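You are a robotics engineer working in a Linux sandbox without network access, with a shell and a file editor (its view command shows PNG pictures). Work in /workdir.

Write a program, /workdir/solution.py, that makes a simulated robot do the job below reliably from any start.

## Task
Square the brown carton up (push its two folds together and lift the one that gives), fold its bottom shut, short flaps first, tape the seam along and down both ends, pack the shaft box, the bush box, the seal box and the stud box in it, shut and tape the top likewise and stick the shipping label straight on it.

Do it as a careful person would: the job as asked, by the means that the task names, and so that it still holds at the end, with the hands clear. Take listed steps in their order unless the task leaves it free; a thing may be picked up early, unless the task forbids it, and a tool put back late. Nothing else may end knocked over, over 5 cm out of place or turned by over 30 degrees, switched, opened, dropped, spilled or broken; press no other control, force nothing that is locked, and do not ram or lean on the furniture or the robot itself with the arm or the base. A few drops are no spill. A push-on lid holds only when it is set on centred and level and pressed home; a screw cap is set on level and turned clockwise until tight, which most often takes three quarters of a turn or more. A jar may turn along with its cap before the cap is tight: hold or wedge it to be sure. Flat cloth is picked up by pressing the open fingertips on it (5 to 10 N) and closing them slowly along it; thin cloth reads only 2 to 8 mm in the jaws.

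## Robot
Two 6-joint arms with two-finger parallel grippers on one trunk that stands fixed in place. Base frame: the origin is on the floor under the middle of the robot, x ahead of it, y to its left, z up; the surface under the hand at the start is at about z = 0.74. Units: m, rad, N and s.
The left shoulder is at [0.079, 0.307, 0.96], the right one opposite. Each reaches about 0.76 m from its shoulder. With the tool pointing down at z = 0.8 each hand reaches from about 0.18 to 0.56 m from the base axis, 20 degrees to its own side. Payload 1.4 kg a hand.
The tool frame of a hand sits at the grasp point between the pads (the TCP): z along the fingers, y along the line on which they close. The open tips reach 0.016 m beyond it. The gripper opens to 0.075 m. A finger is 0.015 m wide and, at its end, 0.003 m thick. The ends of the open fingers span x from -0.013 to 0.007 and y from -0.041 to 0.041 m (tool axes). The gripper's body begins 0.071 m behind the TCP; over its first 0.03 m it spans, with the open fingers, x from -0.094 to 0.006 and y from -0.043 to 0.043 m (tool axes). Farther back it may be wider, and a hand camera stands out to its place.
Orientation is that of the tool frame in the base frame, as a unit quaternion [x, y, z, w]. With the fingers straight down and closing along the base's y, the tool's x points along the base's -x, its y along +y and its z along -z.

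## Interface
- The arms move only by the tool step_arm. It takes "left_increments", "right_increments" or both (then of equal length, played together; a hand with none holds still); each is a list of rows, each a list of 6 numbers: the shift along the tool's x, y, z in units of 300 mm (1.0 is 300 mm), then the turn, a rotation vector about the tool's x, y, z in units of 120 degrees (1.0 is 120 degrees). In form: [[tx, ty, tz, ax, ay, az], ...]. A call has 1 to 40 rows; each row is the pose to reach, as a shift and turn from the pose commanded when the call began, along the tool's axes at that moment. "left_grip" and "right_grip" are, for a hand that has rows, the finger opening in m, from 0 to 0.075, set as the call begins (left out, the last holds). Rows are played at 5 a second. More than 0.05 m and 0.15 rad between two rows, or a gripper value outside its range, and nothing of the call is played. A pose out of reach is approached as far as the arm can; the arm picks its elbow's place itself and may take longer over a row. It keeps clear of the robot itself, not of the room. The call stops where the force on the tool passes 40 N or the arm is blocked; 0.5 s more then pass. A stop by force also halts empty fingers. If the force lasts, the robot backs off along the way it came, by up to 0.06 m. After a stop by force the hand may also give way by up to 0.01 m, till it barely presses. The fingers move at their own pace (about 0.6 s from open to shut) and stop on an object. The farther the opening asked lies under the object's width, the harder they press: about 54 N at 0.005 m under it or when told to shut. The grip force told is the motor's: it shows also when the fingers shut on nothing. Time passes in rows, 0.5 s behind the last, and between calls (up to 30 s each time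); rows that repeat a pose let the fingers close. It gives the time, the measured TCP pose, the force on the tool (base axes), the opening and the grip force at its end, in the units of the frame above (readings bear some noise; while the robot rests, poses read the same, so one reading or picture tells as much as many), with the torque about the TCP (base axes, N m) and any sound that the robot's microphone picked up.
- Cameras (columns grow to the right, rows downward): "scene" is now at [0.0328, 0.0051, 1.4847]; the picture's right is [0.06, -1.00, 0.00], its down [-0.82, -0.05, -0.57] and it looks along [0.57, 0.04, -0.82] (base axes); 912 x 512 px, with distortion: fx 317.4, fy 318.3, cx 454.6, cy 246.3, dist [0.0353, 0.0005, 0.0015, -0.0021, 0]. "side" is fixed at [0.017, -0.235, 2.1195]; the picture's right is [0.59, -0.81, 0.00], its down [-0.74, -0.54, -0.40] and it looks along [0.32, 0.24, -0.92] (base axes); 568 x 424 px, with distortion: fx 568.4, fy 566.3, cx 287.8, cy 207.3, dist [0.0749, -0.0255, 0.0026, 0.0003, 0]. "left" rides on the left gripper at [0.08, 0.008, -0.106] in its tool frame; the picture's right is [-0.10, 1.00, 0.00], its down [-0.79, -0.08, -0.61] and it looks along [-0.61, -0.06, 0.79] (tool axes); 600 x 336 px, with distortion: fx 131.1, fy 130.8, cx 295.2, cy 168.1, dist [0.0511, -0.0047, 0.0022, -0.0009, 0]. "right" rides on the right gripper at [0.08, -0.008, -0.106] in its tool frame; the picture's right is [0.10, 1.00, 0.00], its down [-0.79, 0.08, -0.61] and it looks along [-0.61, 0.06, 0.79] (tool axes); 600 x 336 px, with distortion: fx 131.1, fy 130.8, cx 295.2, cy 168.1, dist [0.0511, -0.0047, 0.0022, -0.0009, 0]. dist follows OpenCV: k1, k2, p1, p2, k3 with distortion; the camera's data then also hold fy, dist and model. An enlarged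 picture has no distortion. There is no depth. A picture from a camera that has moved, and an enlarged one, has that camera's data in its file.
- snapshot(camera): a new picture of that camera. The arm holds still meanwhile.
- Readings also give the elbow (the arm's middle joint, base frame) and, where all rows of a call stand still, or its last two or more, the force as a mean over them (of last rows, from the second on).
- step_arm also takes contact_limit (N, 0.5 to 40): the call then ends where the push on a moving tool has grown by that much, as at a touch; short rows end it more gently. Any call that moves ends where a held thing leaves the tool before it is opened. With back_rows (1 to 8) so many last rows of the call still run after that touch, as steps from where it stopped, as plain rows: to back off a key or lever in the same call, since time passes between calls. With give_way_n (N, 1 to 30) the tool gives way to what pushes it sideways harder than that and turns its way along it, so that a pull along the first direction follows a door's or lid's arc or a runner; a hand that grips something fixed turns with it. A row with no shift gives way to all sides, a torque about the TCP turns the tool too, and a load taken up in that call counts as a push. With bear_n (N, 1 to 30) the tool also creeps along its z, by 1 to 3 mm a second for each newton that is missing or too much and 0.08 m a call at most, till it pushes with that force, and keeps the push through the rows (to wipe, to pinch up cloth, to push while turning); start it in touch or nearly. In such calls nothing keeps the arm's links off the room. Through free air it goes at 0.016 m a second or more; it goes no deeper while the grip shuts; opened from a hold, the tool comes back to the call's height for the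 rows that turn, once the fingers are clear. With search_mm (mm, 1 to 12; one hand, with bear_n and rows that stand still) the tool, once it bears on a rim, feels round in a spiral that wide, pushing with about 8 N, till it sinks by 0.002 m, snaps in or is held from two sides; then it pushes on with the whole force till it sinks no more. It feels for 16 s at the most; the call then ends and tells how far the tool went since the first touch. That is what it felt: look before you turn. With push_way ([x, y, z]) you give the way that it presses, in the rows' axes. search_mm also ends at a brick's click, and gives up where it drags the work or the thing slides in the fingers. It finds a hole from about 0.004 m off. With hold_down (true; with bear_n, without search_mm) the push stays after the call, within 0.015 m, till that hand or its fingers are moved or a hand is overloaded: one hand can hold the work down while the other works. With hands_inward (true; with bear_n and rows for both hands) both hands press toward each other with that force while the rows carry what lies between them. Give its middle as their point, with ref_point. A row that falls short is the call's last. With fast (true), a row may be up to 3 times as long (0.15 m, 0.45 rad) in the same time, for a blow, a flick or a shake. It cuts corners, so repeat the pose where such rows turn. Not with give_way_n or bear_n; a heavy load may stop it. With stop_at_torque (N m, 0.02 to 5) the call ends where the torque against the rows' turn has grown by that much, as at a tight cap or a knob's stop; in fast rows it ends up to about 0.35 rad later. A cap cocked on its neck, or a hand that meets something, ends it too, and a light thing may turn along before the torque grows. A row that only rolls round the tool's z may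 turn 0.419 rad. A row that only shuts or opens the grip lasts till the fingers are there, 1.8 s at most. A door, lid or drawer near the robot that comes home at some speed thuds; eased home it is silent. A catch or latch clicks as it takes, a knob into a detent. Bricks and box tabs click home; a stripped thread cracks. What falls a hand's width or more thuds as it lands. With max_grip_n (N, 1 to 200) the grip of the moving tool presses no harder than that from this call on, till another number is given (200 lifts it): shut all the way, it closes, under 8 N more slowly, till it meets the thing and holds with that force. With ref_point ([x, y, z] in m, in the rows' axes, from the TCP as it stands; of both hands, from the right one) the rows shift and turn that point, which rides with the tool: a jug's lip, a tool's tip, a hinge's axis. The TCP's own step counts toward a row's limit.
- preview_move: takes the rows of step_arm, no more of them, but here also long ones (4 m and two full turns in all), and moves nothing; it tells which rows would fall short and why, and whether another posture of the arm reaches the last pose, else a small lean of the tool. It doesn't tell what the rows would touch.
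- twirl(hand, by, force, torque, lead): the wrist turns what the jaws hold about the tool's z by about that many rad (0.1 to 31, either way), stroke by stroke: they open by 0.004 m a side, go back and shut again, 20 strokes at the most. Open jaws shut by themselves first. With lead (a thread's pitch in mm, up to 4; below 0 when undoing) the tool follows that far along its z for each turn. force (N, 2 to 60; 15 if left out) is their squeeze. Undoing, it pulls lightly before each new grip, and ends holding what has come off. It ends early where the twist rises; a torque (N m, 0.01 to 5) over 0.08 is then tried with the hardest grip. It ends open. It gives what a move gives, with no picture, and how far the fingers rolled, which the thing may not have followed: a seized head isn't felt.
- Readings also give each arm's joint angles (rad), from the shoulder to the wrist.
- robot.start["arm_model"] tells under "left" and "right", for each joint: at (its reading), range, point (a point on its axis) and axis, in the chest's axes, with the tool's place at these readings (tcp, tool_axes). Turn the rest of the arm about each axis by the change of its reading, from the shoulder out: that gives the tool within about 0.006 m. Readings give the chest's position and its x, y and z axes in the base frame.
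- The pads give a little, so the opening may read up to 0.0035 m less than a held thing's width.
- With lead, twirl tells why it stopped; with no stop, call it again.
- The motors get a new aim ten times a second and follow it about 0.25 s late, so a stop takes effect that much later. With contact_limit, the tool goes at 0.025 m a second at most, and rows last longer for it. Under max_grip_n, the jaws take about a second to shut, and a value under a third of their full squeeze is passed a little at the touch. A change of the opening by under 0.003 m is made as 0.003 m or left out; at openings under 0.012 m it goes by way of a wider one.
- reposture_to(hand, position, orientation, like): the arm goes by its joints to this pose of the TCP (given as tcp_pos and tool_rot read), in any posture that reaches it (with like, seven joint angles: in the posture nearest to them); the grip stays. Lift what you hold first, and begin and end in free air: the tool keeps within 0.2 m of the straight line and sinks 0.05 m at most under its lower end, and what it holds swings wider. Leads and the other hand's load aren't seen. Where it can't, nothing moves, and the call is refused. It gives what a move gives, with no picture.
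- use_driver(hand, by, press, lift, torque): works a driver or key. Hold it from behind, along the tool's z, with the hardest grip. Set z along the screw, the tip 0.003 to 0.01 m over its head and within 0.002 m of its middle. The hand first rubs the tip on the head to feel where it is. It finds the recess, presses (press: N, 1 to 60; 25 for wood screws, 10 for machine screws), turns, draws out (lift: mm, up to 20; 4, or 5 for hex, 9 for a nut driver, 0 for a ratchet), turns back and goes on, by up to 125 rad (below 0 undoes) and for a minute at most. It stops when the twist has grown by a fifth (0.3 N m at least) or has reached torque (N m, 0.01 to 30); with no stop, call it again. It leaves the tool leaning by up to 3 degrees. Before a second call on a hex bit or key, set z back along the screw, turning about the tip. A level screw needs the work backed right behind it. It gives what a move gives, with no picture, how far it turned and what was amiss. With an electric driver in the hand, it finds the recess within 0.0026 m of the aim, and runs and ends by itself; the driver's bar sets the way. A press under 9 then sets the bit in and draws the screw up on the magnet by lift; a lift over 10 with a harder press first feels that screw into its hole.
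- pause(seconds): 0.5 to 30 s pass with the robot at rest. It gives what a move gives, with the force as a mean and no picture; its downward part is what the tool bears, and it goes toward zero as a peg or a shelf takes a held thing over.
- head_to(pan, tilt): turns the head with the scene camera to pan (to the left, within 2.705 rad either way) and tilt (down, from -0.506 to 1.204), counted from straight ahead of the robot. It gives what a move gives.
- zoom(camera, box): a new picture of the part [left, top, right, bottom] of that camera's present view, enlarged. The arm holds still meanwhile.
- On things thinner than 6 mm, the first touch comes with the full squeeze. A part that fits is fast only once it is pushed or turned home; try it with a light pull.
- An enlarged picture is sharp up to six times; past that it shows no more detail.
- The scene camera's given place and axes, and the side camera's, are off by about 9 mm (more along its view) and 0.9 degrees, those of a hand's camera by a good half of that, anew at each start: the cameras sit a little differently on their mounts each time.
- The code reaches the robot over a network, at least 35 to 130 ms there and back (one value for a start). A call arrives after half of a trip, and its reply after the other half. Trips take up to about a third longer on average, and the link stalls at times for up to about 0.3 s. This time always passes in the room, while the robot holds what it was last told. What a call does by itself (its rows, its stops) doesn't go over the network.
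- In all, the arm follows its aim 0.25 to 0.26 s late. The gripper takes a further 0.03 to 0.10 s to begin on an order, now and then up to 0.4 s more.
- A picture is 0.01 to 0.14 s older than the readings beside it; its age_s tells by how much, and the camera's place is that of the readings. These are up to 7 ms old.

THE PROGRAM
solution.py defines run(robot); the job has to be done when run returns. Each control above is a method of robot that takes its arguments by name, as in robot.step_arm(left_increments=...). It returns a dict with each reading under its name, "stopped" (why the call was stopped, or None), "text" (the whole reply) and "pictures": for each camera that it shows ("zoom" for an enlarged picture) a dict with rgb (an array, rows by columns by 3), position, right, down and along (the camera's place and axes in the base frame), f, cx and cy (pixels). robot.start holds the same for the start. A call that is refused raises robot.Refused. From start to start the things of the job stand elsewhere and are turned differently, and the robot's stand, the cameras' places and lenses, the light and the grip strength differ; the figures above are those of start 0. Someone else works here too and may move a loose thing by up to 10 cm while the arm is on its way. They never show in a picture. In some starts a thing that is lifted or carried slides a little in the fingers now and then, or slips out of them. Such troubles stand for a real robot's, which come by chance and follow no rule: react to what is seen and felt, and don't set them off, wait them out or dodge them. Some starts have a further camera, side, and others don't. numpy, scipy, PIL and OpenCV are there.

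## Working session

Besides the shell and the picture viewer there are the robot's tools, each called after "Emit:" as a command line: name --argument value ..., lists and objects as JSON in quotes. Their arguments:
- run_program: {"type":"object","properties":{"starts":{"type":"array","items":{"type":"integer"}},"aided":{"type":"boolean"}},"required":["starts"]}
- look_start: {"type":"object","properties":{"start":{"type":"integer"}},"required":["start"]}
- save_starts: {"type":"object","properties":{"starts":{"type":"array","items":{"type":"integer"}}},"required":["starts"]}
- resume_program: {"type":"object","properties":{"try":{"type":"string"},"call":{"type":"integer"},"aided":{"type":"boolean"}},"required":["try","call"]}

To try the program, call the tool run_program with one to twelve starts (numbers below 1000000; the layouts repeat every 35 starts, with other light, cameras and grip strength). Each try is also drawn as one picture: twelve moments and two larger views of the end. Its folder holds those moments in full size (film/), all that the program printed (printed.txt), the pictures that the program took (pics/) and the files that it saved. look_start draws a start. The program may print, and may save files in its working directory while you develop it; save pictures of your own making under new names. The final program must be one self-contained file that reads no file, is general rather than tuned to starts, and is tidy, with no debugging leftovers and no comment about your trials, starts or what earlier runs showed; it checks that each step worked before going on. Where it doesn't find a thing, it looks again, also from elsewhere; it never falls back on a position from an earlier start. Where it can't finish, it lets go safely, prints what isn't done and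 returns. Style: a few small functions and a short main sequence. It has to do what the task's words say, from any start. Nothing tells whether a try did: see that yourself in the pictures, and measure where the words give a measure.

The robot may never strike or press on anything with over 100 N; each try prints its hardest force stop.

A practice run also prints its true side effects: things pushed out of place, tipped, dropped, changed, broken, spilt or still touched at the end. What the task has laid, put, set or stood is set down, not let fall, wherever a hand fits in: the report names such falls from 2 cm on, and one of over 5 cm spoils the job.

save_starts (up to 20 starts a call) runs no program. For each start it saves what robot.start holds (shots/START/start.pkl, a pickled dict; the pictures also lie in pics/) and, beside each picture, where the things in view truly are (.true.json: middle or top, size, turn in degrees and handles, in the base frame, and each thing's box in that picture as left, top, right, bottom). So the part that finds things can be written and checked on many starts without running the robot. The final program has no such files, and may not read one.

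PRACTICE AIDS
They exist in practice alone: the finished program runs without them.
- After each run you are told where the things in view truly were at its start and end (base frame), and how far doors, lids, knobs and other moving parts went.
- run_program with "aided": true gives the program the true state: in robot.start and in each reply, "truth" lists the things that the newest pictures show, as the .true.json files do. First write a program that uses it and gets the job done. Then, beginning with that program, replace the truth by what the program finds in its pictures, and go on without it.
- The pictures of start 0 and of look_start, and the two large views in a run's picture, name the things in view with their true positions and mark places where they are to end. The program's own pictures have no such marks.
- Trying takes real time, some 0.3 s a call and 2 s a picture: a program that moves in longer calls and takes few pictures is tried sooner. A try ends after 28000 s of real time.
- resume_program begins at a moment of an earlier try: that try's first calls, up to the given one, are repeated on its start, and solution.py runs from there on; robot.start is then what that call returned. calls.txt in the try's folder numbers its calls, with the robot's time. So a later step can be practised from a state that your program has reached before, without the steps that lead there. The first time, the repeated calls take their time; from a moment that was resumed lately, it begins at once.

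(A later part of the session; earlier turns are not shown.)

Emit:
run_program --starts '[71,72,73,78,80,84,86,87,90,93,63,67]' --aided true

```text
start 71: the program ran to its end; ended at 1468 s after 880 calls; force stops 0; side effects: seal box was let fall 2 cm into its place; stud box was let fall 2 cm into its place; picture: runs/083_start71/film.png
truly, at the start (base frame, m): brown carton middle [0.462, 0.045, 0.742], turned -92.0 degrees; shaft box middle [0.628, 0.256, 0.765], turned 17.0 degrees; brown carton inside top [0.418, 0.046, 0.828], turned -92.0 degrees; bush box middle [0.725, 0.146, 0.757], turned -41.0 degrees; seal box middle [0.431, 0.351, 0.753], turned 72.0 degrees; stud box middle [0.412, 0.238, 0.754], turned 120.0 degrees; shipping label middle [0.54, -0.516, 0.815], turned -76.0 degrees; brown carton back bottom flap middle [0.363, -0.122, 0.752], turned to 0.0 degrees (shut 90.0, open 0.0); brown carton back wall middle [0.457, -0.125, 0.752], turned to 178.0 degrees (shut 90.0, open 0.0); brown carton front bottom flap middle [0.369, 0.048, 0.742], turned to 0.0 degrees (shut 90.0, open 0.0); brown carton left bottom flap middle [0.374, 0.083, 0.749], turned to 0.0 degrees (shut 90.0, open 0.0); brown carton left wall middle [0.464, 0.08, 0.749], turned to 2.0 degrees (shut 90.0, open 0.0); brown carton back top flap middle [0.55, -0.128, 0.752], turned to 0.0 degrees (shut 90.0, open 0.0); brown carton front top flap middle [0.556, 0.042, 0.742], turned to 0.0 degrees (shut 90.0, open 0.0); brown carton left top flap middle [0.553, 0.077, 0.749], turned to 0.0 degrees (shut 90.0, open 0.0); red tape gun middle [0.53, -0.33, 0.769], turned 7.0 degrees
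truly, at the end (base frame, m): brown carton middle [0.53, 0.066, 0.792], turned -77.0 degrees; shaft box middle [0.486, -0.003, 0.772], turned -77.0 degrees; brown carton inside top [0.445, 0.047, 0.748], turned -77.0 degrees; bush box middle [0.437, -0.02, 0.77], turned -78.0 degrees; seal box middle [0.475, 0.111, 0.76], turned -83.0 degrees; stud box middle [0.412, 0.091, 0.761], turned 100.0 degrees; shipping label middle [0.4, 0.038, 0.845], turned 11.0 degrees
truly, parts that move: brown carton back bottom flap turns from 90 (shut) to 0 (open) degrees: 0 at the start, -0.8 to 90.4 on the way, 90 at the end; brown carton back wall turns from 90 (shut) to 0 (open) degrees: 178 at the start, 45 to 178 on the way, 90.5 at the end; brown carton front bottom flap turns from 90 (shut) to 0 (open) degrees: 0 at the start, -0.6 to 90.5 on the way, 90 at the end; brown carton left bottom flap turns from 90 (shut) to 0 (open) degrees: 0 at the start, 0 to 160.9 on the way, 89.7 at the end; brown carton left wall turns from 90 (shut) to 0 (open) degrees: 2 at the start, 2 to 135 on the way, 89.5 at the end; brown carton back top flap turns from 90 (shut) to 0 (open) degrees: 0 at the start, -1.7 to 90.3 on the way, 90.2 at the end; brown carton front top flap turns from 90 (shut) to 0 (open) degrees: 0 at the start, -0.6 to 90.3 on the way, 90.2 at the end; brown carton left top flap turns from 90 (shut) to 0 (open) degrees: 0 at the start, 0 to 137.4 on the way, 89.9 at the end

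start 72: the program ran to its end; ended at 2360 s after 1604 calls; force stops 0; side effects: sp shafts on the floor; sp bushes on the floor; sp studs on the floor; picture: runs/083_start72/film.png
truly, at the start (base frame, m): shaft box middle [0.681, 0.296, 0.765], turned 139.0 degrees; brown carton inside top [0.415, 0.095, 0.828], turned -90.0 degrees; bush box middle [0.307, 0.292, 0.757], turned 116.0 degrees; seal box middle [0.398, 0.308, 0.753], turned 94.0 degrees; stud box middle [0.508, 0.398, 0.754], turned -13.0 degrees; shipping label middle [0.415, -0.46, 0.815], turned -90.0 degrees; brown carton back bottom flap middle [0.366, -0.075, 0.752], turned to 0.0 degrees (shut 90.0, open 0.0); brown carton back wall middle [0.46, -0.075, 0.752], turned to 178.0 degrees (shut 90.0, open 0.0); brown carton front bottom flap middle [0.366, 0.095, 0.742], turned to 0.0 degrees (shut 90.0, open 0.0); brown carton left bottom flap middle [0.37, 0.13, 0.749], turned to 0.0 degrees (shut 90.0, open 0.0); brown carton left wall middle [0.46, 0.13, 0.749], turned to 2.0 degrees (shut 90.0, open 0.0); brown carton back top flap middle [0.554, -0.075, 0.752], turned to 0.0 degrees (shut 90.0, open 0.0); brown carton left top flap middle [0.55, 0.13, 0.749], turned to 0.0 degrees (shut 90.0, open 0.0); red tape gun middle [0.479, -0.301, 0.769], turned 2.0 degrees; brown carton front top flap middle [0.554, 0.095, 0.742], turned to 0.0 degrees (shut 90.0, open 0.0)
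truly, at the end (base frame, m): brown carton middle [0.307, 0.68, 0.124], turned -121.0 degrees; shaft box middle [0.292, 0.725, 0.028], turned 148.0 degrees; bush box middle [0.31, 0.814, 0.02], turned -8.0 degrees; seal box middle [0.335, 0.816, 0.05], turned 61.0 degrees; stud box middle [0.365, 0.77, 0.017], turned 21.0 degrees; shipping label middle [0.414, -0.46, 0.815], turned -91.0 degrees; label feeder middle [0.44, -0.46, 0.777], turned -91.0 degrees; red tape gun middle [0.542, -0.52, 0.769], turned -113.0 degrees
truly, parts that move: brown carton back bottom flap turns from 90 (shut) to 0 (open) degrees: 0 at the start, 0 to 90.8 on the way, 90 at the end; brown carton back wall turns from 90 (shut) to 0 (open) degrees: 178 at the start, 45 to 178 on the way, 90 at the end; brown carton front bottom flap turns from 90 (shut) to 0 (open) degrees: 0 at the start, 0 to 90.8 on the way, 89.9 at the end; brown carton left bottom flap turns from 90 (shut) to 0 (open) degrees: 0 at the start, 0 to 163.4 on the way, 89.7 at the end; brown carton left wall turns from 90 (shut) to 0 (open) degrees: 2 at the start, 2 to 135 on the way, 90 at the end; brown carton back top flap turns from 90 (shut) to 0 (open) degrees: 0 at the start, -43.5 to 29.5 on the way, -43.5 at the end; brown carton left top flap turns from 90 (shut) to 0 (open) degrees: 0 at the start, -0.6 to 137.4 on the way, 83.4 at the end; brown carton front top flap turns from 90 (shut) to 0 (open) degrees: 0 at the start, -27.2 to 21.7 on the way, -2.8 at the end
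Once more: the long flaps would not stay down.
Once more: the long flaps would not stay down.
Once more: the roller missed the carton.
Once more: a place is out of reach.
Once more: the carton is not to be seen as it should be.
Once more: the carton is not to be seen as it should be.
Once more: the carton is not to be seen as it should be.
Once more: the carton is not to be seen as it should be.

start 73: the program ran to its end; ended at 1375 s after 852 calls; force stops 0; side effects: none; picture: runs/083_start73/film.png
truly, at the start (base frame, m): shaft box middle [0.618, 0.419, 0.765], turned 118.0 degrees; brown carton inside top [0.392, 0.136, 0.828], turned -78.0 degrees; bush box middle [0.628, 0.264, 0.757], turned 91.0 degrees; seal box middle [0.397, 0.473, 0.753], turned -53.0 degrees; stud box middle [0.478, 0.339, 0.754], turned -141.0 degrees; shipping label middle [0.476, -0.45, 0.815], turned -97.0 degrees; brown carton left bottom flap middle [0.34, 0.161, 0.749], turned to 0.0 degrees (shut 90.0, open 0.0); brown carton back bottom flap middle [0.379, -0.04, 0.752], turned to 0.0 degrees (shut 90.0, open 0.0); brown carton left wall middle [0.428, 0.18, 0.749], turned to 2.0 degrees (shut 90.0, open 0.0); brown carton front bottom flap middle [0.344, 0.126, 0.742], turned to 0.0 degrees (shut 90.0, open 0.0); brown carton back wall middle [0.471, -0.021, 0.752], turned to 178.0 degrees (shut 90.0, open 0.0); brown carton left top flap middle [0.516, 0.199, 0.749], turned to 0.0 degrees (shut 90.0, open 0.0); brown carton front top flap middle [0.527, 0.165, 0.742], turned to 0.0 degrees (shut 90.0, open 0.0); brown carton back top flap middle [0.563, -0.001, 0.752], turned to 0.0 degrees (shut 90.0, open 0.0); red tape gun middle [0.466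, -0.232, 0.769], turned 4.0 degrees
truly, at the end (base frame, m): brown carton middle [0.532, 0.059, 0.792], turned -82.0 degrees; shaft box middle [0.496, -0.014, 0.772], turned 92.0 degrees; brown carton inside top [0.446, 0.047, 0.748], turned -82.0 degrees; bush box middle [0.427, -0.032, 0.764], turned 97.0 degrees; seal box middle [0.488, 0.092, 0.76], turned -87.0 degrees; stud box middle [0.415, 0.072, 0.761], turned -85.0 degrees; shipping label middle [0.404, 0.039, 0.845], turned 7.0 degrees; label feeder middle [0.502, -0.453, 0.777], turned -97.0 degrees
truly, parts that move: brown carton left bottom flap turns from 90 (shut) to 0 (open) degrees: 0 at the start, 0 to 154.2 on the way, 89.7 at the end; brown carton back bottom flap turns from 90 (shut) to 0 (open) degrees: 0 at the start, 0 to 90.4 on the way, 90 at the end; brown carton left wall turns from 90 (shut) to 0 (open) degrees: 2 at the start, 2 to 135 on the way, 89.7 at the end; brown carton front bottom flap turns from 90 (shut) to 0 (open) degrees: 0 at the start, 0 to 90.4 on the way, 90 at the end; brown carton back wall turns from 90 (shut) to 0 (open) degrees: 178 at the start, 45 to 178 on the way, 90.3 at the end; brown carton left top flap turns from 90 (shut) to 0 (open) degrees: 0 at the start, 0 to 137.1 on the way, 89.9 at the end; brown carton front top flap turns from 90 (shut) to 0 (open) degrees: 0 at the start, -3.5 to 90.3 on the way, 90.2 at the end; brown carton back top flap turns from 90 (shut) to 0 (open) degrees: 0 at the start, -2.7 to 90.3 on the way, 90.2 at the end

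start 78: the program ran to its end; ended at 1609 s after 1003 calls; force stops 0; side effects: none; picture: runs/083_start78/film.png
truly, at the start (base frame, m): shaft box middle [0.653, 0.43, 0.765], turned -118.0 degrees; brown carton inside top [0.415, 0.195, 0.828], turned -90.0 degrees; bush box middle [0.531, 0.497, 0.757], turned 56.0 degrees; seal box middle [0.632, 0.137, 0.753], turned 178.0 degrees; stud box middle [0.337, 0.442, 0.754], turned 111.0 degrees; shipping label middle [0.415, -0.36, 0.815], turned -90.0 degrees; label feeder middle [0.441, -0.36, 0.777], turned -90.0 degrees; brown carton left bottom flap middle [0.37, 0.23, 0.749], turned to 0.0 degrees (shut 90.0, open 0.0); brown carton front bottom flap middle [0.366, 0.195, 0.742], turned to 0.0 degrees (shut 90.0, open 0.0); brown carton left wall middle [0.46, 0.23, 0.749], turned to 2.0 degrees (shut 90.0, open 0.0); red tape gun middle [0.479, -0.201, 0.769], turned 2.0 degrees; brown carton left top flap middle [0.55, 0.23, 0.749], turned to 0.0 degrees (shut 90.0, open 0.0); brown carton front top flap middle [0.554, 0.195, 0.742], turned to 0.0 degrees (shut 90.0, open 0.0); brown carton back bottom flap middle [0.366, 0.025, 0.752], turned to 0.0 degrees (shut 90.0, open 0.0); brown carton right bottom flap middle [0.37, -0.01, 0.745], turned to -0.0 degrees (shut 90.0, open 0.0); brown carton back wall middle [0.46, 0.025, 0.752], turned to 178.0 degrees (shut 90.0, open 0.0)
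truly, at the end (base frame, m): brown carton middle [0.494, 0.142, 0.792], turned -18.0 degrees; shaft box middle [0.541, 0.068, 0.772], turned 157.0 degrees; brown carton inside top [0.467, 0.06, 0.748], turned -18.0 degrees; bush box middle [0.523, 0.01, 0.77], turned -28.0 degrees; seal box middle [0.423, 0.1, 0.76], turned -20.0 degrees; stud box middle [0.421, 0.045, 0.761], turned 157.0 degrees; shipping label middle [0.451, 0.017, 0.845], turned -107.0 degrees; label feeder middle [0.441, -0.36, 0.777], turned -90.0 degrees
truly, parts that move: brown carton left bottom flap turns from 90 (shut) to 0 (open) degrees: 0 at the start, 0 to 152.7 on the way, 89.7 at the end; brown carton front bottom flap turns from 90 (shut) to 0 (open) degrees: 0 at the start, -0.1 to 90.4 on the way, 90 at the end; brown carton left wall turns from 90 (shut) to 0 (open) degrees: 2 at the start, 2 to 135 on the way, 89.6 at the end; brown carton left top flap turns from 90 (shut) to 0 (open) degrees: 0 at the start, -0.2 to 137.2 on the way, 89.9 at the end; brown carton front top flap turns from 90 (shut) to 0 (open) degrees: 0 at the start, -2.1 to 90.3 on the way, 89.9 at the end; brown carton back bottom flap turns from 90 (shut) to 0 (open) degrees: 0 at the start, 0 to 90.4 on the way, 90 at the end; brown carton right bottom flap turns from 90 (shut) to 0 (open) degrees: -0 at the start, -0 to 156 on the way, 89.7 at the end; brown carton back wall turns from 90 (shut) to 0 (open) degrees: 178 at the start, 45 to 178 on the way, 90.4 at the end
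Once more: the stud box is not to be seen as it should be.
Once more: the stud box is not to be seen as it should be.
Once more: the arm found no free way.
Once more: the arm found no free way.

start 80: the program ran to its end; ended at 609 s after 376 calls; force stops 1, the hardest at 40 N; side effects: none; picture: runs/083_start80/film.png
truly, at the start (base frame, m): shaft box middle [0.731, 0.395, 0.765], turned 176.0 degrees; brown carton inside top [0.465, 0.145, 0.828], turned -90.0 degrees; bush box middle [0.737, 0.312, 0.757], turned 103.0 degrees; seal box middle [0.561, 0.39, 0.753], turned 114.0 degrees; stud box middle [0.436, 0.453, 0.754], turned 9.0 degrees; shipping label middle [0.465, -0.41, 0.815], turned -90.0 degrees; brown carton back bottom flap middle [0.416, -0.025, 0.752], turned to 0.0 degrees (shut 90.0, open 0.0); brown carton right bottom flap middle [0.42, -0.06, 0.745], turned to -0.0 degrees (shut 90.0, open 0.0); brown carton back wall middle [0.51, -0.025, 0.752], turned to 178.0 degrees (shut 90.0, open 0.0); brown carton front bottom flap middle [0.416, 0.145, 0.742], turned to 0.0 degrees (shut 90.0, open 0.0); brown carton left bottom flap middle [0.42, 0.18, 0.749], turned to 0.0 degrees (shut 90.0, open 0.0); brown carton left wall middle [0.51, 0.18, 0.749], turned to 2.0 degrees (shut 90.0, open 0.0); brown carton back top flap middle [0.604, -0.025, 0.752], turned to 0.0 degrees (shut 90.0, open 0.0); red tape gun middle [0.529, -0.251, 0.769], turned 2.0 degrees; brown carton front top flap middle [0.604, 0.145, 0.742], turned to 0.0 degrees (shut 90.0, open 0.0); brown carton left top flap middle [0.6, 0.18, 0.749], turned to 0.0 degrees (shut 90.0, open 0.0)
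truly, at the end (base frame, m): brown carton middle [0.317, -0.156, 0.876], turned -73.0 degrees; shaft box middle [0.731, 0.395, 0.765], turned 176.0 degrees; brown carton inside top [0.401, -0.131, 0.921], turned -73.0 degrees; bush box middle [0.737, 0.312, 0.757], turned 103.0 degrees; seal box middle [0.561, 0.39, 0.753], turned 114.0 degrees; stud box middle [0.502, 0.529, 0.754], turned -61.0 degrees; shipping label middle [0.465, -0.41, 0.815], turned -90.0 degrees; red tape gun middle [0.376, -0.609, 0.769], turned 78.0 degrees; brown carton right bottom flap middle [0.432, -0.302, 0.966], turned to -0.7 degrees (shut 90.0, open 0.0); brown carton right wall middle [0.433, -0.301, 0.876], turned to 53.0 degrees (shut 90.0, open 0.0); label feeder middle [0.491, -0.41, 0.777], turned -90.0 degrees; brown carton right top flap middle [0.433, -0.3, 0.787], turned to 1.4 degrees (shut 90.0, open 0.0)
truly, parts that move: brown carton back bottom flap turns from 90 (shut) to 0 (open) degrees: 0 at the start, -13.3 to 6.6 on the way, -0.7 at the end; brown carton right bottom flap turns from 90 (shut) to 0 (open) degrees: -0 at the start, -0.7 to 13.5 on the way, -0.7 at the end; brown carton back wall turns from 90 (shut) to 0 (open) degrees: 178 at the start, 45.4 to 178 on the way, 127 at the end; brown carton front bottom flap turns from 90 (shut) to 0 (open) degrees: 0 at the start, -23.4 to 0.3 on the way, -11.5 at the end; brown carton left bottom flap turns from 90 (shut) to 0 (open) degrees: 0 at the start, 0 to 25.7 on the way, 10.8 at the end; brown carton left wall turns from 90 (shut) to 0 (open) degrees: 2 at the start, 2 to 134.6 on the way, 53 at the end; brown carton back top flap turns from 90 (shut) to 0 (open) degrees: 0 at the start, -0.2 to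 0.9 on the way, -0.1 at the end; brown carton front top flap turns from 90 (shut) to 0 (open) degrees: 0 at the start, -11.8 to 2 on the way, 1.7 at the end
Once more: the carton is not to be seen as it should be.
Once more: the carton is not to be seen as it should be.

start 84: the program ran to its end; ended at 171 s after 127 calls; force stops 0; side effects: none; picture: runs/083_start84/film.png
truly, at the start (base frame, m): shaft box middle [0.576, 0.382, 0.765], turned -171.0 degrees; brown carton inside top [0.401, 0.21, 0.828], turned -117.0 degrees; bush box middle [0.375, 0.497, 0.757], turned 113.0 degrees; seal box middle [0.524, 0.498, 0.753], turned -69.0 degrees; stud box middle [0.381, 0.392, 0.754], turned -59.0 degrees; shipping label middle [0.299, -0.366, 0.815], turned -81.0 degrees; brown carton right bottom flap middle [0.267, 0.049, 0.745], turned to -0.0 degrees (shut 90.0, open 0.0); brown carton back bottom flap middle [0.279, 0.082, 0.752], turned to 0.0 degrees (shut 90.0, open 0.0); brown carton back wall middle [0.363, 0.039, 0.752], turned to 178.0 degrees (shut 90.0, open 0.0); brown carton back top flap middle [0.446, -0.004, 0.752], turned to 0.0 degrees (shut 90.0, open 0.0); red tape gun middle [0.444, -0.16, 0.769], turned -6.0 degrees; brown carton front bottom flap middle [0.357, 0.233, 0.742], turned to 0.0 degrees (shut 90.0, open 0.0); brown carton left bottom flap middle [0.377, 0.262, 0.749], turned to 0.0 degrees (shut 90.0, open 0.0); brown carton left wall middle [0.457, 0.221, 0.749], turned to 2.0 degrees (shut 90.0, open 0.0); brown carton front top flap middle [0.524, 0.147, 0.742], turned to 0.0 degrees (shut 90.0, open 0.0); brown carton left top flap middle [0.537, 0.18, 0.749], turned to 0.0 degrees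 (shut 90.0, open 0.0)
truly, at the end (base frame, m): brown carton middle [0.436, 0.189, 0.742], turned -116.0 degrees; shaft box middle [0.576, 0.382, 0.765], turned -171.0 degrees; brown carton inside top [0.396, 0.209, 0.828], turned -116.0 degrees; bush box middle [0.375, 0.497, 0.757], turned 113.0 degrees; seal box middle [0.524, 0.498, 0.753], turned -69.0 degrees; stud box middle [0.299, 0.482, 0.754], turned -61.0 degrees; shipping label middle [0.299, -0.366, 0.815], turned -81.0 degrees; red tape gun middle [0.406, -0.501, 0.769], turned -165.0 degrees; label feeder middle [0.325, -0.362, 0.777], turned -81.0 degrees
truly, parts that move: brown carton right bottom flap turns from 90 (shut) to 0 (open) degrees: -0 at the start, -0 to 0.1 on the way, 0.1 at the end; brown carton back bottom flap turns from 90 (shut) to 0 (open) degrees: 0 at the start, 0 to 0 on the way, -0 at the end; brown carton back wall turns from 90 (shut) to 0 (open) degrees: 178 at the start, 178 to 178 on the way, 178 at the end; brown carton back top flap turns from 90 (shut) to 0 (open) degrees: 0 at the start, 0 to 0.4 on the way, 0.4 at the end; brown carton front bottom flap turns from 90 (shut) to 0 (open) degrees: 0 at the start, 0 to 0 on the way, 0 at the end; brown carton left bottom flap turns from 90 (shut) to 0 (open) degrees: 0 at the start, 0 to 0 on the way, 0 at the end; brown carton left wall turns from 90 (shut) to 0 (open) degrees: 2 at the start, 2 to 2 on the way, 2 at the end; brown carton front top flap turns from 90 (shut) to 0 (open) degrees: 0 at the start, 0 to 0.1 on the way, 0.1 at the end
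Once more: the stud box is not to be seen as it should be.
Once more: the stud box is not to be seen as it should be.

start 86: the program ran to its end; ended at 1282 s after 799 calls; force stops 0; side effects: seal box was let fall 3 cm into its place; picture: runs/083_start86/film.png
truly, at the start (base frame, m): brown carton middle [0.344, 0.043, 0.742], turned -69.0 degrees; shaft box middle [0.575, 0.202, 0.765], turned 25.0 degrees; brown carton inside top [0.302, 0.027, 0.828], turned -69.0 degrees; bush box middle [0.47, 0.261, 0.757], turned 101.0 degrees; seal box middle [0.345, 0.26, 0.753], turned 28.0 degrees; stud box middle [0.352, 0.373, 0.754], turned 11.0 degrees; shipping label middle [0.417, -0.543, 0.815], turned -97.0 degrees; brown carton back bottom flap middle [0.317, -0.149, 0.752], turned to 0.0 degrees (shut 90.0, open 0.0); brown carton back wall middle [0.405, -0.115, 0.752], turned to 178.0 degrees (shut 90.0, open 0.0); brown carton left top flap middle [0.416, 0.108, 0.749], turned to 0.0 degrees (shut 90.0, open 0.0); brown carton left wall middle [0.332, 0.076, 0.749], turned to 2.0 degrees (shut 90.0, open 0.0); brown carton front bottom flap middle [0.256, 0.01, 0.742], turned to 0.0 degrees (shut 90.0, open 0.0); brown carton left bottom flap middle [0.247, 0.044, 0.749], turned to 0.0 degrees (shut 90.0, open 0.0); brown carton front top flap middle [0.432, 0.077, 0.742], turned to 0.0 degrees (shut 90.0, open 0.0); brown carton back top flap middle [0.492, -0.082, 0.752], turned to 0.0 degrees (shut 90.0, open 0.0); red tape gun middle [0.354, -0.371, 0.769], turned 7.0 degrees
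truly, at the end (base frame, m): brown carton middle [0.481, 0.084, 0.792], turned -61.0 degrees; shaft box middle [0.455, 0.016, 0.772], turned -65.0 degrees; brown carton inside top [0.405, 0.043, 0.748], turned -61.0 degrees; bush box middle [0.405, -0.02, 0.77], turned 107.0 degrees; seal box middle [0.416, 0.126, 0.76], turned -57.0 degrees; stud box middle [0.365, 0.089, 0.761], turned -66.0 degrees; shipping label middle [0.364, 0.026, 0.845], turned 28.0 degrees; label feeder middle [0.443, -0.546, 0.777], turned -97.0 degrees; red tape gun middle [0.364, -0.366, 0.769], turned 9.0 degrees
truly, parts that move: brown carton back bottom flap turns from 90 (shut) to 0 (open) degrees: 0 at the start, 0 to 90.4 on the way, 90 at the end; brown carton back wall turns from 90 (shut) to 0 (open) degrees: 178 at the start, 45 to 178 on the way, 90.3 at the end; brown carton left top flap turns from 90 (shut) to 0 (open) degrees: 0 at the start, -1.2 to 137.4 on the way, 89.9 at the end; brown carton left wall turns from 90 (shut) to 0 (open) degrees: 2 at the start, 2 to 135 on the way, 89.7 at the end; brown carton front bottom flap turns from 90 (shut) to 0 (open) degrees: 0 at the start, 0 to 90.5 on the way, 90 at the end; brown carton left bottom flap turns from 90 (shut) to 0 (open) degrees: 0 at the start, 0 to 159.6 on the way, 89.7 at the end; brown carton front top flap turns from 90 (shut) to 0 (open) degrees: 0 at the start, -2.1 to 90.3 on the way, 90.2 at the end; brown carton back top flap turns from 90 (shut) to 0 (open) degrees: 0 at the start, -2 to 90.3 on the way, 90.2 at the end

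start 87: the program ran to its end; ended at 564 s after 384 calls; force stops 0; side effects: none; picture: runs/083_start87/film.png
truly, at the start (base frame, m): shaft box middle [0.651, 0.368, 0.765], turned 110.0 degrees; brown carton inside top [0.439, 0.118, 0.828], turned -74.0 degrees; bush box middle [0.532, 0.386, 0.757], turned -13.0 degrees; seal box middle [0.431, 0.497, 0.753], turned 56.0 degrees; stud box middle [0.415, 0.353, 0.754], turned -141.0 degrees; shipping label middle [0.49, -0.463, 0.815], turned -71.0 degrees; brown carton left bottom flap middle [0.386, 0.139, 0.749], turned to 0.0 degrees (shut 90.0, open 0.0); brown carton left wall middle [0.472, 0.164, 0.749], turned to 2.0 degrees (shut 90.0, open 0.0); brown carton front bottom flap middle [0.392, 0.104, 0.742], turned to 0.0 degrees (shut 90.0, open 0.0); brown carton back bottom flap middle [0.439, -0.059, 0.752], turned to 0.0 degrees (shut 90.0, open 0.0); brown carton left top flap middle [0.559, 0.189, 0.749], turned to 0.0 degrees (shut 90.0, open 0.0); brown carton back wall middle [0.529, -0.033, 0.752], turned to 178.0 degrees (shut 90.0, open 0.0); brown carton front top flap middle [0.572, 0.156, 0.742], turned to 0.0 degrees (shut 90.0, open 0.0); brown carton back top flap middle [0.619, -0.007, 0.752], turned to 0.0 degrees (shut 90.0, open 0.0)
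truly, at the end (base frame, m): brown carton middle [0.354, -0.076, 0.742], turned -22.0 degrees; shaft box middle [0.651, 0.368, 0.765], turned 110.0 degrees; brown carton inside top [0.338, -0.117, 0.829], turned -22.0 degrees; bush box middle [0.548, 0.373, 0.757], turned -62.0 degrees; seal box middle [0.415, 0.591, 0.753], turned -2.0 degrees; stud box middle [0.499, 0.493, 0.754], turned 119.0 degrees; shipping label middle [0.49, -0.463, 0.815], turned -71.0 degrees; label feeder middle [0.514, -0.455, 0.777], turned -71.0 degrees
truly, parts that move: brown carton left bottom flap turns from 90 (shut) to 0 (open) degrees: 0 at the start, -1 to 5.2 on the way, 0.9 at the end; brown carton left wall turns from 90 (shut) to 0 (open) degrees: 2 at the start, 2 to 135 on the way, 25.3 at the end; brown carton front bottom flap turns from 90 (shut) to 0 (open) degrees: 0 at the start, -1.6 to 1.2 on the way, -0.4 at the end; brown carton back bottom flap turns from 90 (shut) to 0 (open) degrees: 0 at the start, -1.5 to 2.6 on the way, -0.2 at the end; brown carton left top flap turns from 90 (shut) to 0 (open) degrees: 0 at the start, -0.2 to 2.5 on the way, 0 at the end; brown carton back wall turns from 90 (shut) to 0 (open) degrees: 178 at the start, 45 to 178 on the way, 154.7 at the end; brown carton front top flap turns from 90 (shut) to 0 (open) degrees: 0 at the start, -4 to 1.6 on the way, 0.5 at the end; brown carton back top flap turns from 90 (shut) to 0 (open) degrees: 0 at the start, -7.3 to 0 on the way, -0.1 at the end
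Once more: the carton is not to be seen as it should be.
Once more: a place is out of reach.

start 90: the program ran to its end; ended at 1581 s after 1015 calls; force stops 0; side effects: none; picture: runs/083_start90/film.png
truly, at the start (base frame, m): shaft box middle [0.662, 0.332, 0.765], turned -92.0 degrees; brown carton inside top [0.446, 0.18, 0.828], turned -105.0 degrees; bush box middle [0.472, 0.372, 0.757], turned 138.0 degrees; seal box middle [0.538, 0.471, 0.753], turned -96.0 degrees; stud box middle [0.341, 0.444, 0.754], turned -84.0 degrees; shipping label middle [0.432, -0.416, 0.815], turned -88.0 degrees; brown carton back bottom flap middle [0.354, 0.029, 0.752], turned to 0.0 degrees (shut 90.0, open 0.0); brown carton left bottom flap middle [0.412, 0.226, 0.749], turned to 0.0 degrees (shut 90.0, open 0.0); brown carton back wall middle [0.444, 0.005, 0.752], turned to 178.0 degrees (shut 90.0, open 0.0); brown carton front bottom flap middle [0.399, 0.193, 0.742], turned to 0.0 degrees (shut 90.0, open 0.0); brown carton left wall middle [0.498, 0.202, 0.749], turned to 2.0 degrees (shut 90.0, open 0.0); brown carton back top flap middle [0.535, -0.02, 0.752], turned to 0.0 degrees (shut 90.0, open 0.0); brown carton left top flap middle [0.585, 0.179, 0.749], turned to 0.0 degrees (shut 90.0, open 0.0); red tape gun middle [0.484, -0.245, 0.769], turned -3.0 degrees; brown carton front top flap middle [0.58, 0.144, 0.742], turned to 0.0 degrees (shut 90.0, open 0.0)
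truly, at the end (base frame, m): brown carton middle [0.537, 0.079, 0.792], turned -72.0 degrees; shaft box middle [0.498, 0.002, 0.772], turned 101.0 degrees; brown carton inside top [0.455, 0.052, 0.748], turned -72.0 degrees; bush box middle [0.447, -0.021, 0.77], turned 106.0 degrees; seal box middle [0.488, 0.133, 0.76], turned 105.0 degrees; stud box middle [0.414, 0.1, 0.761], turned -75.0 degrees; shipping label middle [0.414, 0.034, 0.845], turned 15.0 degrees; label feeder middle [0.458, -0.415, 0.777], turned -88.0 degrees
truly, parts that move: brown carton back bottom flap turns from 90 (shut) to 0 (open) degrees: 0 at the start, 0 to 90.5 on the way, 90 at the end; brown carton left bottom flap turns from 90 (shut) to 0 (open) degrees: 0 at the start, 0 to 162.7 on the way, 89.7 at the end; brown carton back wall turns from 90 (shut) to 0 (open) degrees: 178 at the start, 45 to 178 on the way, 90.4 at the end; brown carton front bottom flap turns from 90 (shut) to 0 (open) degrees: 0 at the start, 0 to 90.5 on the way, 90 at the end; brown carton left wall turns from 90 (shut) to 0 (open) degrees: 2 at the start, 2 to 135 on the way, 89.6 at the end; brown carton back top flap turns from 90 (shut) to 0 (open) degrees: 0 at the start, -0.3 to 90.3 on the way, 90.2 at the end; brown carton left top flap turns from 90 (shut) to 0 (open) degrees: 0 at the start, 0 to 137.3 on the way, 89.9 at the end; brown carton front top flap turns from 90 (shut) to 0 (open) degrees: 0 at the start, -3.1 to 90.3 on the way, 90.2 at the end
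Once more: the carton did not turn.
Once more: the stud box could not be taken.
Once more: the stud box could not be taken.
Once more: an arm was stopped on its way.

start 93: the program ran to its end; ended at 368 s after 253 calls; force stops 0; side effects: none; picture: runs/083_start93/film.png
truly, at the start (base frame, m): shaft box middle [0.738, 0.358, 0.765], turned 59.0 degrees; brown carton inside top [0.498, 0.216, 0.828], turned -88.0 degrees; bush box middle [0.527, 0.435, 0.757], turned 54.0 degrees; seal box middle [0.382, 0.57, 0.753], turned -56.0 degrees; stud box middle [0.497, 0.543, 0.754], turned 106.0 degrees; shipping label middle [0.497, -0.318, 0.815], turned -102.0 degrees; brown carton back bottom flap middle [0.456, 0.044, 0.752], turned to 0.0 degrees (shut 90.0, open 0.0); brown carton left bottom flap middle [0.452, 0.249, 0.749], turned to 0.0 degrees (shut 90.0, open 0.0); brown carton front bottom flap middle [0.449, 0.214, 0.742], turned to 0.0 degrees (shut 90.0, open 0.0); brown carton back wall middle [0.55, 0.048, 0.752], turned to 178.0 degrees (shut 90.0, open 0.0); brown carton left wall middle [0.542, 0.253, 0.749], turned to 2.0 degrees (shut 90.0, open 0.0); red tape gun middle [0.584, -0.148, 0.769], turned -3.0 degrees; brown carton back top flap middle [0.644, 0.052, 0.752], turned to 0.0 degrees (shut 90.0, open 0.0); brown carton left top flap middle [0.631, 0.257, 0.749], turned to 0.0 degrees (shut 90.0, open 0.0)
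truly, at the end (base frame, m): brown carton middle [0.379, 0.096, 0.876], turned -83.0 degrees; shaft box middle [0.738, 0.358, 0.765], turned 59.0 degrees; brown carton inside top [0.466, 0.106, 0.921], turned -83.0 degrees; bush box middle [0.527, 0.435, 0.757], turned 54.0 degrees; seal box middle [0.376, 0.6, 0.753], turned -1.0 degrees; stud box middle [0.497, 0.543, 0.754], turned 106.0 degrees; shipping label middle [0.497, -0.318, 0.815], turned -102.0 degrees; red tape gun middle [0.433, -0.504, 0.769], turned 135.0 degrees
truly, parts that move: brown carton back bottom flap turns from 90 (shut) to 0 (open) degrees: 0 at the start, 0 to 4 on the way, 1.3 at the end; brown carton left bottom flap turns from 90 (shut) to 0 (open) degrees: 0 at the start, -0.2 to 0 on the way, -0 at the end; brown carton front bottom flap turns from 90 (shut) to 0 (open) degrees: 0 at the start, 0 to 1.1 on the way, 1.1 at the end; brown carton back wall turns from 90 (shut) to 0 (open) degrees: 178 at the start, 45 to 178 on the way, 116.4 at the end; brown carton left wall turns from 90 (shut) to 0 (open) degrees: 2 at the start, 2 to 135 on the way, 63.6 at the end; brown carton back top flap turns from 90 (shut) to 0 (open) degrees: 0 at the start, -0.6 to 0.3 on the way, 0.1 at the end; brown carton left top flap turns from 90 (shut) to 0 (open) degrees: 0 at the start, 0 to 2.9 on the way, 1.3 at the end; brown carton right bottom flap turns from 90 (shut) to 0 (open) degrees: -0 at the start, -0 to -0 on the way, 0 at the end
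Once more: the carton is not to be seen as it should be.
Once more: the carton is not to be seen as it should be.

start 63: the program ran to its end; ended at 499 s after 336 calls; force stops 0; side effects: sp marker on the floor; sp marker was pushed out of place; picture: runs/083_start63/film.png
truly, at the start (base frame, m): shaft box middle [0.616, 0.397, 0.765], turned -120.0 degrees; brown carton inside top [0.365, 0.195, 0.828], turned -90.0 degrees; bush box middle [0.611, 0.261, 0.757], turned 143.0 degrees; seal box middle [0.383, 0.426, 0.753], turned -17.0 degrees; stud box middle [0.33, 0.507, 0.754], turned 176.0 degrees; shipping label middle [0.365, -0.36, 0.815], turned -90.0 degrees; brown carton back bottom flap middle [0.316, 0.025, 0.752], turned to 0.0 degrees (shut 90.0, open 0.0); brown carton back wall middle [0.41, 0.025, 0.752], turned to 178.0 degrees (shut 90.0, open 0.0); brown carton front bottom flap middle [0.316, 0.195, 0.742], turned to 0.0 degrees (shut 90.0, open 0.0); brown carton left bottom flap middle [0.32, 0.23, 0.749], turned to 0.0 degrees (shut 90.0, open 0.0); brown carton back top flap middle [0.504, 0.025, 0.752], turned to 0.0 degrees (shut 90.0, open 0.0); red tape gun middle [0.429, -0.201, 0.769], turned 2.0 degrees; brown carton left wall middle [0.41, 0.23, 0.749], turned to 2.0 degrees (shut 90.0, open 0.0); brown carton front top flap middle [0.504, 0.195, 0.742], turned to 0.0 degrees (shut 90.0, open 0.0); brown carton left top flap middle [0.5, 0.23, 0.749], turned to 0.0 degrees (shut 90.0, open 0.0); label feeder middle [0.391, -0.36, 0.777], turned -90.0 degrees
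truly, at the end (base frame, m): brown carton middle [0.374, -0.156, 0.876], turned -39.0 degrees; shaft box middle [0.616, 0.397, 0.765], turned -120.0 degrees; brown carton inside top [0.428, -0.088, 0.921], turned -39.0 degrees; bush box middle [0.523, 0.42, 0.757], turned 178.0 degrees; seal box middle [0.477, 0.492, 0.753], turned -62.0 degrees; stud box middle [0.277, 0.569, 0.754], turned -152.0 degrees; shipping label middle [0.365, -0.36, 0.815], turned -90.0 degrees; label feeder middle [0.391, -0.36, 0.777], turned -90.0 degrees
truly, parts that move: brown carton back bottom flap turns from 90 (shut) to 0 (open) degrees: 0 at the start, 0 to 90.3 on the way, 53.4 at the end; brown carton back wall turns from 90 (shut) to 0 (open) degrees: 178 at the start, 45 to 178 on the way, 92.2 at the end; brown carton front bottom flap turns from 90 (shut) to 0 (open) degrees: 0 at the start, 0 to 90.4 on the way, 53.5 at the end; brown carton left bottom flap turns from 90 (shut) to 0 (open) degrees: 0 at the start, 0 to 163.2 on the way, 99.7 at the end; brown carton back top flap turns from 90 (shut) to 0 (open) degrees: 0 at the start, -2.9 to 1.1 on the way, 0.6 at the end; brown carton left wall turns from 90 (shut) to 0 (open) degrees: 2 at the start, 2 to 135 on the way, 87.8 at the end; brown carton front top flap turns from 90 (shut) to 0 (open) degrees: 0 at the start, 0 to 5.5 on the way, 1.1 at the end; brown carton left top flap turns from 90 (shut) to 0 (open) degrees: 0 at the start, 0 to 2.7 on the way, 1.2 at the end
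Once more: the gun slipped from the fingers.
Once more: the gun is not to be seen as it should be.

start 67: the program ran to its end; ended at 1410 s after 916 calls; force stops 0; side effects: none; picture: runs/083_start67/film.png
truly, at the start (base frame, m): shaft box middle [0.541, 0.229, 0.765], turned 96.0 degrees; brown carton inside top [0.315, 0.195, 0.828], turned -90.0 degrees; bush box middle [0.572, 0.427, 0.757], turned 75.0 degrees; seal box middle [0.315, 0.433, 0.753], turned -105.0 degrees; stud box middle [0.237, 0.507, 0.754], turned -72.0 degrees; shipping label middle [0.315, -0.36, 0.815], turned -90.0 degrees; brown carton back bottom flap middle [0.266, 0.025, 0.752], turned to 0.0 degrees (shut 90.0, open 0.0); brown carton back wall middle [0.36, 0.025, 0.752], turned to 178.0 degrees (shut 90.0, open 0.0); brown carton left bottom flap middle [0.27, 0.23, 0.749], turned to 0.0 degrees (shut 90.0, open 0.0); brown carton left wall middle [0.36, 0.23, 0.749], turned to 2.0 degrees (shut 90.0, open 0.0); brown carton front bottom flap middle [0.266, 0.195, 0.742], turned to 0.0 degrees (shut 90.0, open 0.0); brown carton back top flap middle [0.454, 0.025, 0.752], turned to 0.0 degrees (shut 90.0, open 0.0); brown carton left top flap middle [0.45, 0.23, 0.749], turned to 0.0 degrees (shut 90.0, open 0.0); red tape gun middle [0.379, -0.201, 0.769], turned 2.0 degrees; brown carton front top flap middle [0.454, 0.195, 0.742], turned to 0.0 degrees (shut 90.0, open 0.0); label feeder middle [0.341, -0.36, 0.777], turned -90.0 degrees
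truly, at the end (base frame, m): brown carton middle [0.453, 0.125, 0.792], turned -8.0 degrees; shaft box middle [0.507, 0.072, 0.772], turned 167.0 degrees; brown carton inside top [0.441, 0.039, 0.748], turned -8.0 degrees; bush box middle [0.51, 0.001, 0.764], turned -8.0 degrees; seal box middle [0.398, 0.077, 0.76], turned 170.0 degrees; stud box middle [0.413, 0.017, 0.76], turned -11.0 degrees; shipping label middle [0.432, -0.006, 0.845], turned -98.0 degrees; label feeder middle [0.341, -0.36, 0.777], turned -90.0 degrees
truly, parts that move: brown carton back bottom flap turns from 90 (shut) to 0 (open) degrees: 0 at the start, -0.5 to 90.5 on the way, 90 at the end; brown carton back wall turns from 90 (shut) to 0 (open) degrees: 178 at the start, 45.2 to 178 on the way, 90.6 at the end; brown carton left bottom flap turns from 90 (shut) to 0 (open) degrees: 0 at the start, 0 to 156.9 on the way, 89.7 at the end; brown carton left wall turns from 90 (shut) to 0 (open) degrees: 2 at the start, 2 to 134.8 on the way, 89.4 at the end; brown carton front bottom flap turns from 90 (shut) to 0 (open) degrees: 0 at the start, -0.2 to 90.4 on the way, 90 at the end; brown carton back top flap turns from 90 (shut) to 0 (open) degrees: 0 at the start, -2.4 to 90.3 on the way, 90.2 at the end; brown carton left top flap turns from 90 (shut) to 0 (open) degrees: 0 at the start, 0 to 137.1 on the way, 89.9 at the end; brown carton front top flap turns from 90 (shut) to 0 (open) degrees: 0 at the start, -2.3 to 90.3 on the way, 89.9 at the end
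```

```bash
cd /workdir; ls -la runs/083_start72 | head -20; python3 dev/tapes.py 83 2>&1 | tail -20; for s in 71 72 73 78 80 84 86 87 90 93 63 67; do echo "--- $s"; grep -E "RETRY|VISION BAD|WRONG|Trouble:|Error|NOT CUT|left in the way \[\(" runs/083_start$s/o.txt | cut -c1-110 | awk '!s[$1 $2 $3 $4]++' | head -12 | tr '\n' ';'; echo; done
```

```text
total 582332
drwxr-xr-x   4 agent agent      4096 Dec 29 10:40 .
drwxr-xr-x 181 agent agent      4096 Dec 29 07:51 ..
-rw-r--r--   1 agent agent     33635 Jan  1  1970 calls.txt
-rw-r--r--   1 agent agent 559893899 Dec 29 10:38 cases.pk
-rw-r--r--   1 agent agent    524262 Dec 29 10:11 fail15.png
-rw-r--r--   1 agent agent    518576 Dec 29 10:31 fail16.png
-rw-r--r--   1 agent agent    521396 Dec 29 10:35 fail17.png
-rw-r--r--   1 agent agent    521370 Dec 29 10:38 fail18.png
drwxr-xr-x   2 agent agent      4096 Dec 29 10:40 film
-rw-r--r--   1 agent agent   1315811 Jan  1  1970 film.png
-rw-r--r--   1 agent agent     48510 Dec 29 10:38 o.txt
drwxr-xr-x   2 agent agent     36864 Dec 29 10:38 pics
-rw-r--r--   1 agent agent       399 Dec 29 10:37 printed.txt
-rw-r--r--   1 agent agent    522892 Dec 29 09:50 retry1125.png
-rw-r--r--   1 agent agent    515338 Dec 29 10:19 retry1380.png
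-rw-r--r--   1 agent agent    518082 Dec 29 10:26 retry1415.png
-rw-r--r--   1 agent agent    520786 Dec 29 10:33 retry1479.png
-rw-r--r--   1 agent agent    521215 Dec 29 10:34 retry1497.png
-rw-r--r--   1 agent agent    521164 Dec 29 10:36 retry1533.png
--- 71
  VISION BAD tube 183;  VISION BAD tube 197;  VISION BAD flap left 269;
--- 72
  VISION BAD flap left 255;RETRY 935 the long flaps would not stay down None;RETRY 1125 the long flaps would not stay down None;<run_path>.Trouble: the long flaps would not stay down;  VISION BAD held 1336;RETRY 1380 the roller missed the carton None;  WRONG STATE 1405;  VISION BAD top ajar 1405;  VISION BAD held 1415;RETRY 1415 a place is out of reach None;<run_path>.Trouble: the carton is not to be seen as it should be;RETRY 1479 the carton is not to be seen as it should be None;
--- 73
  VISION BAD flap left 202;
--- 78
  VISION BAD flap left 226;  VISION BAD top open 515;  VISION BAD packed 553;RETRY 564 the stud box is not to be seen as it should be None;RETRY 574 the stud box is not to be seen as it should be None;<run_path>.Trouble: the stud box is not to be seen as it should be;RETRY 851 the arm found no free way None;  VISION BAD label 861;RETRY 890 the arm found no free way None;  VISION BAD label 933;
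--- 80
  WRONG STATE 303;  VISION BAD bottom folded 303;  WRONG STATE 307;RETRY 339 the carton is not to be seen as it should be None;RETRY 357 the carton is not to be seen as it should be None;<run_path>.Trouble: the carton is not to be seen as it should be;
--- 84
RETRY 94 the stud box is not to be seen as it should be None;RETRY 110 the stud box is not to be seen as it should be None;<run_path>.Trouble: the stud box is not to be seen as it should be;
--- 86
  VISION BAD flap left 224;
--- 87
  aid error TypeError("'NoneType' object is not subscriptable");  VISION BAD tube 72;  WRONG STATE 309;  VISION BAD bottom folded 309;RETRY 326 the carton is not to be seen as it should be None;  WRONG STATE 332;  WRONG STATE 365;RETRY 365 a place is out of reach None;<run_path>.Trouble: the carton is not to be seen as it should be;
--- 90
RETRY 212 the carton did not turn None;  VISION BAD flap left 276;  VISION BAD packed 624;  VISION BAD stud box 636;RETRY 636 the stud box could not be taken None;RETRY 647 the stud box could not be taken None;<run_path>.Trouble: the stud box could not be taken;RETRY 884 an arm was stopped on its way None;
--- 93
RETRY 197 the carton is not to be seen as it should be None;  WRONG STATE 202;  VISION BAD bottom open 202;RETRY 234 the carton is not to be seen as it should be None;<run_path>.Trouble: the carton is not to be seen as it should be;
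--- 63
RETRY 294 the gun slipped from the fingers None;RETRY 317 the gun is not to be seen as it should be None;<run_path>.Trouble: the gun is not to be seen as it should be;
--- 67
  VISION BAD flap left 255;
```

```bash
cd /workdir; for s in 71 72 73 78 80 84 86 87 90 93 63 67; do echo "--- $s $(ls runs/083_start$s/pics | wc -l) pics: $(grep '^==' runs/083_start$s/o.txt | sed -E 's/== ([0-9]+) .*call ([0-9]+) t ([0-9]+)( cpu ([0-9]+))? real ([0-9]+)/\1:\2\/\5\/\6/' | tr '\n' ' ')"; done; cat dev/tapes.py; df -h /workdir | tail -1
```

```text
--- 71 524 pics: 0:0/0/0 1:22/5/94 2:52/9/353 3:155/36/935 4:182/38/1200 5:225/42/1658 6:253/45/1900 7:303/50/2191 8:400/62/2783 9:433/65/2976 10:448/66/3057 11:471/69/3179 12:495/71/3319 13:522/74/3450 14:547/77/3573 15:599/82/4073 16:647/88/4379 17:740/101/5074 18:809/108/5447 19:869/113/5860 20:870//5862 
--- 72 922 pics: 0:0/1/0 1:22/6/118 2:52/10/339 3:155/38/883 4:182/41/1147 5:197/43/1242 6:225/45/1516 7:289/52/1816 8:388/61/2432 9:428/65/2638 10:443/68/2729 11:481/72/2952 12:505/75/3105 13:564/80/3389 14:588/82/3535 15:701/96/4583 16:1316/160/8435 17:1462/195/9646 18:1516/219/9860 19:1570/235/10041 20:1571//10044 
--- 73 508 pics: 0:0/1/0 1:22/6/116 2:53/10/361 3:116/33/717 4:143/36/978 5:158/38/1073 6:186/41/1342 7:236/46/1596 8:333/57/2230 9:370/61/2426 10:385/64/2512 11:447/70/2812 12:482/72/2979 13:509/75/3119 14:533/77/3262 15:583/83/3726 16:645/90/4091 17:740/101/4836 18:789/108/5150 19:839/113/5549 20:840//5551 
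--- 78 640 pics: 0:0/1/0 1:28/7/130 2:58/10/361 3:137/34/783 4:167/37/1058 5:182/39/1153 6:210/42/1408 7:260/48/1651 8:362/58/2319 9:403/63/2530 10:418/65/2614 11:458/70/2821 12:482/71/2941 13:511/74/3115 14:585/86/3447 15:634/93/3959 16:682/99/4257 17:777/110/4942 18:810/116/5148 19:969/262/6808 20:970//6811 
--- 80 324 pics: 0:0/0/0 1:22/5/107 2:53/9/382 3:96/25/628 4:233/39/1438 5:248/41/1524 6:303/49/1899 
--- 84 154 pics: 0:0/1/0 1:28/6/126 2:58/9/372 
--- 86 502 pics: 0:0/0/0 1:22/5/113 2:53/9/372 3:138/36/830 4:165/38/1084 5:180/40/1173 6:208/42/1437 7:258/48/1700 8:351/58/2343 9:388/62/2527 10:403/64/2617 11:428/66/2742 12:452/69/2875 13:476/71/2996 14:500/72/3141 15:554/79/3595 16:602/84/3890 17:695/97/4620 18:729/101/4814 19:789/106/5352 20:790//5354 
--- 87 320 pics: 0:0/0/0 1:22/5/108 2:52/10/333 3:195/39/1032 4:222/41/1285 5:237/43/1374 6:309/58/1787 
--- 90 658 pics: 0:0/1/0 1:30/6/141 2:60/10/409 3:168/40/935 4:197/44/1209 5:232/47/1427 6:260/50/1690 7:310/57/1940 8:403/66/2534 9:443/70/2733 10:468/75/2891 11:526/82/3183 12:555/85/3345 13:599/89/3562 14:659/100/3801 15:713/106/4343 16:761/112/4597 17:854/127/5325 18:931/135/5724 19:1003/141/6326 20:1004//6328 
--- 93 238 pics: 0:0/1/0 1:22/6/108 2:52/10/355 3:120/28/714 4:147/30/997 5:162/32/1092 
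--- 63 282 pics: 0:0/1/0 1:23/6/117 2:53/9/367 3:144/38/840 4:174/41/1104 5:189/42/1193 6:220/45/1452 7:270/51/1699 
--- 67 566 pics: 0:0/1/0 1:31/6/147 2:61/9/404 3:145/39/839 4:180/44/1147 5:195/45/1236 6:239/49/1562 7:289/55/1811 8:385/65/2443 9:420/68/2621 10:469/74/2878 11:509/78/3073 12:533/79/3203 13:560/82/3341 14:587/85/3479 15:635/90/3946 16:682/95/4234 17:776/106/4930 18:837/113/5288 19:912/124/5883 20:913//5885 
import re,sys,glob,os,math
for d in sorted(glob.glob(f'runs/{sys.argv[1]}_start*')):
    if not os.path.exists(d+'/o.txt'): continue
    L=open(d+'/o.txt').read().split('\n'); T=[l for l in open(d+'/t.txt') if ' insist<roll<' in l or ' roll<' in l]
    out=[];k=0;yaw=0
    for l in L:
        m=re.match(r'(held|carton \w+ ajar) \(\S+ \S+ (\S+)\).* off \[\s*\S+\s+\S+\s+\S+\s+(\S+?)\s*\]',l)
        if m:
            yaw=float(m[2])+float(m[3])
            if m[1]=='held': out.append(f'<{m[3]}>')
        if l.startswith('   roller') and 'off' not in l: out.append('['+l.split()[1]+']'); continue
        if not l.startswith('roll'): continue
        m=re.match(r'roll \((.*?), (.*?), (-?\d+)\) \((.*?)\) true \[(.*?)\] read.*box \[(.*?)\]',l)
        h=T[k] if k<len(T) else ''; k+=1
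        if not m: continue
        t=list(map(int,m[5].split(',')));b=list(map(int,m[6].split(',')))
        y=re.search(r'C\[.*?\]/(-?\d+)',h); dy=math.radians((float(y[1])-yaw+90)%180-90) if y else 0
        a=round(t[0]-b[0]+(t[1]-b[1])*math.sin(dy))
        if m[1]=='-0.16': out.append('\n   ')
        if m[4]!='0, 0' or 'rip' in h or 'snap' in h: out.append(f"{a}/{t[2] if m[4][0]!='0' else t[1]-b[1]}"+'r'*h.count('rip')+'S'*h.count('snap')+(f'^{math.degrees(dy):.0f}' if abs(dy)>0.05 else ''))
        elif out[-1][0]!='|': out.append(f'|{a}')
    if out: print(d[5:],' '.join(out))
/dev/vda        252G  8.8G   73G  11% /
```

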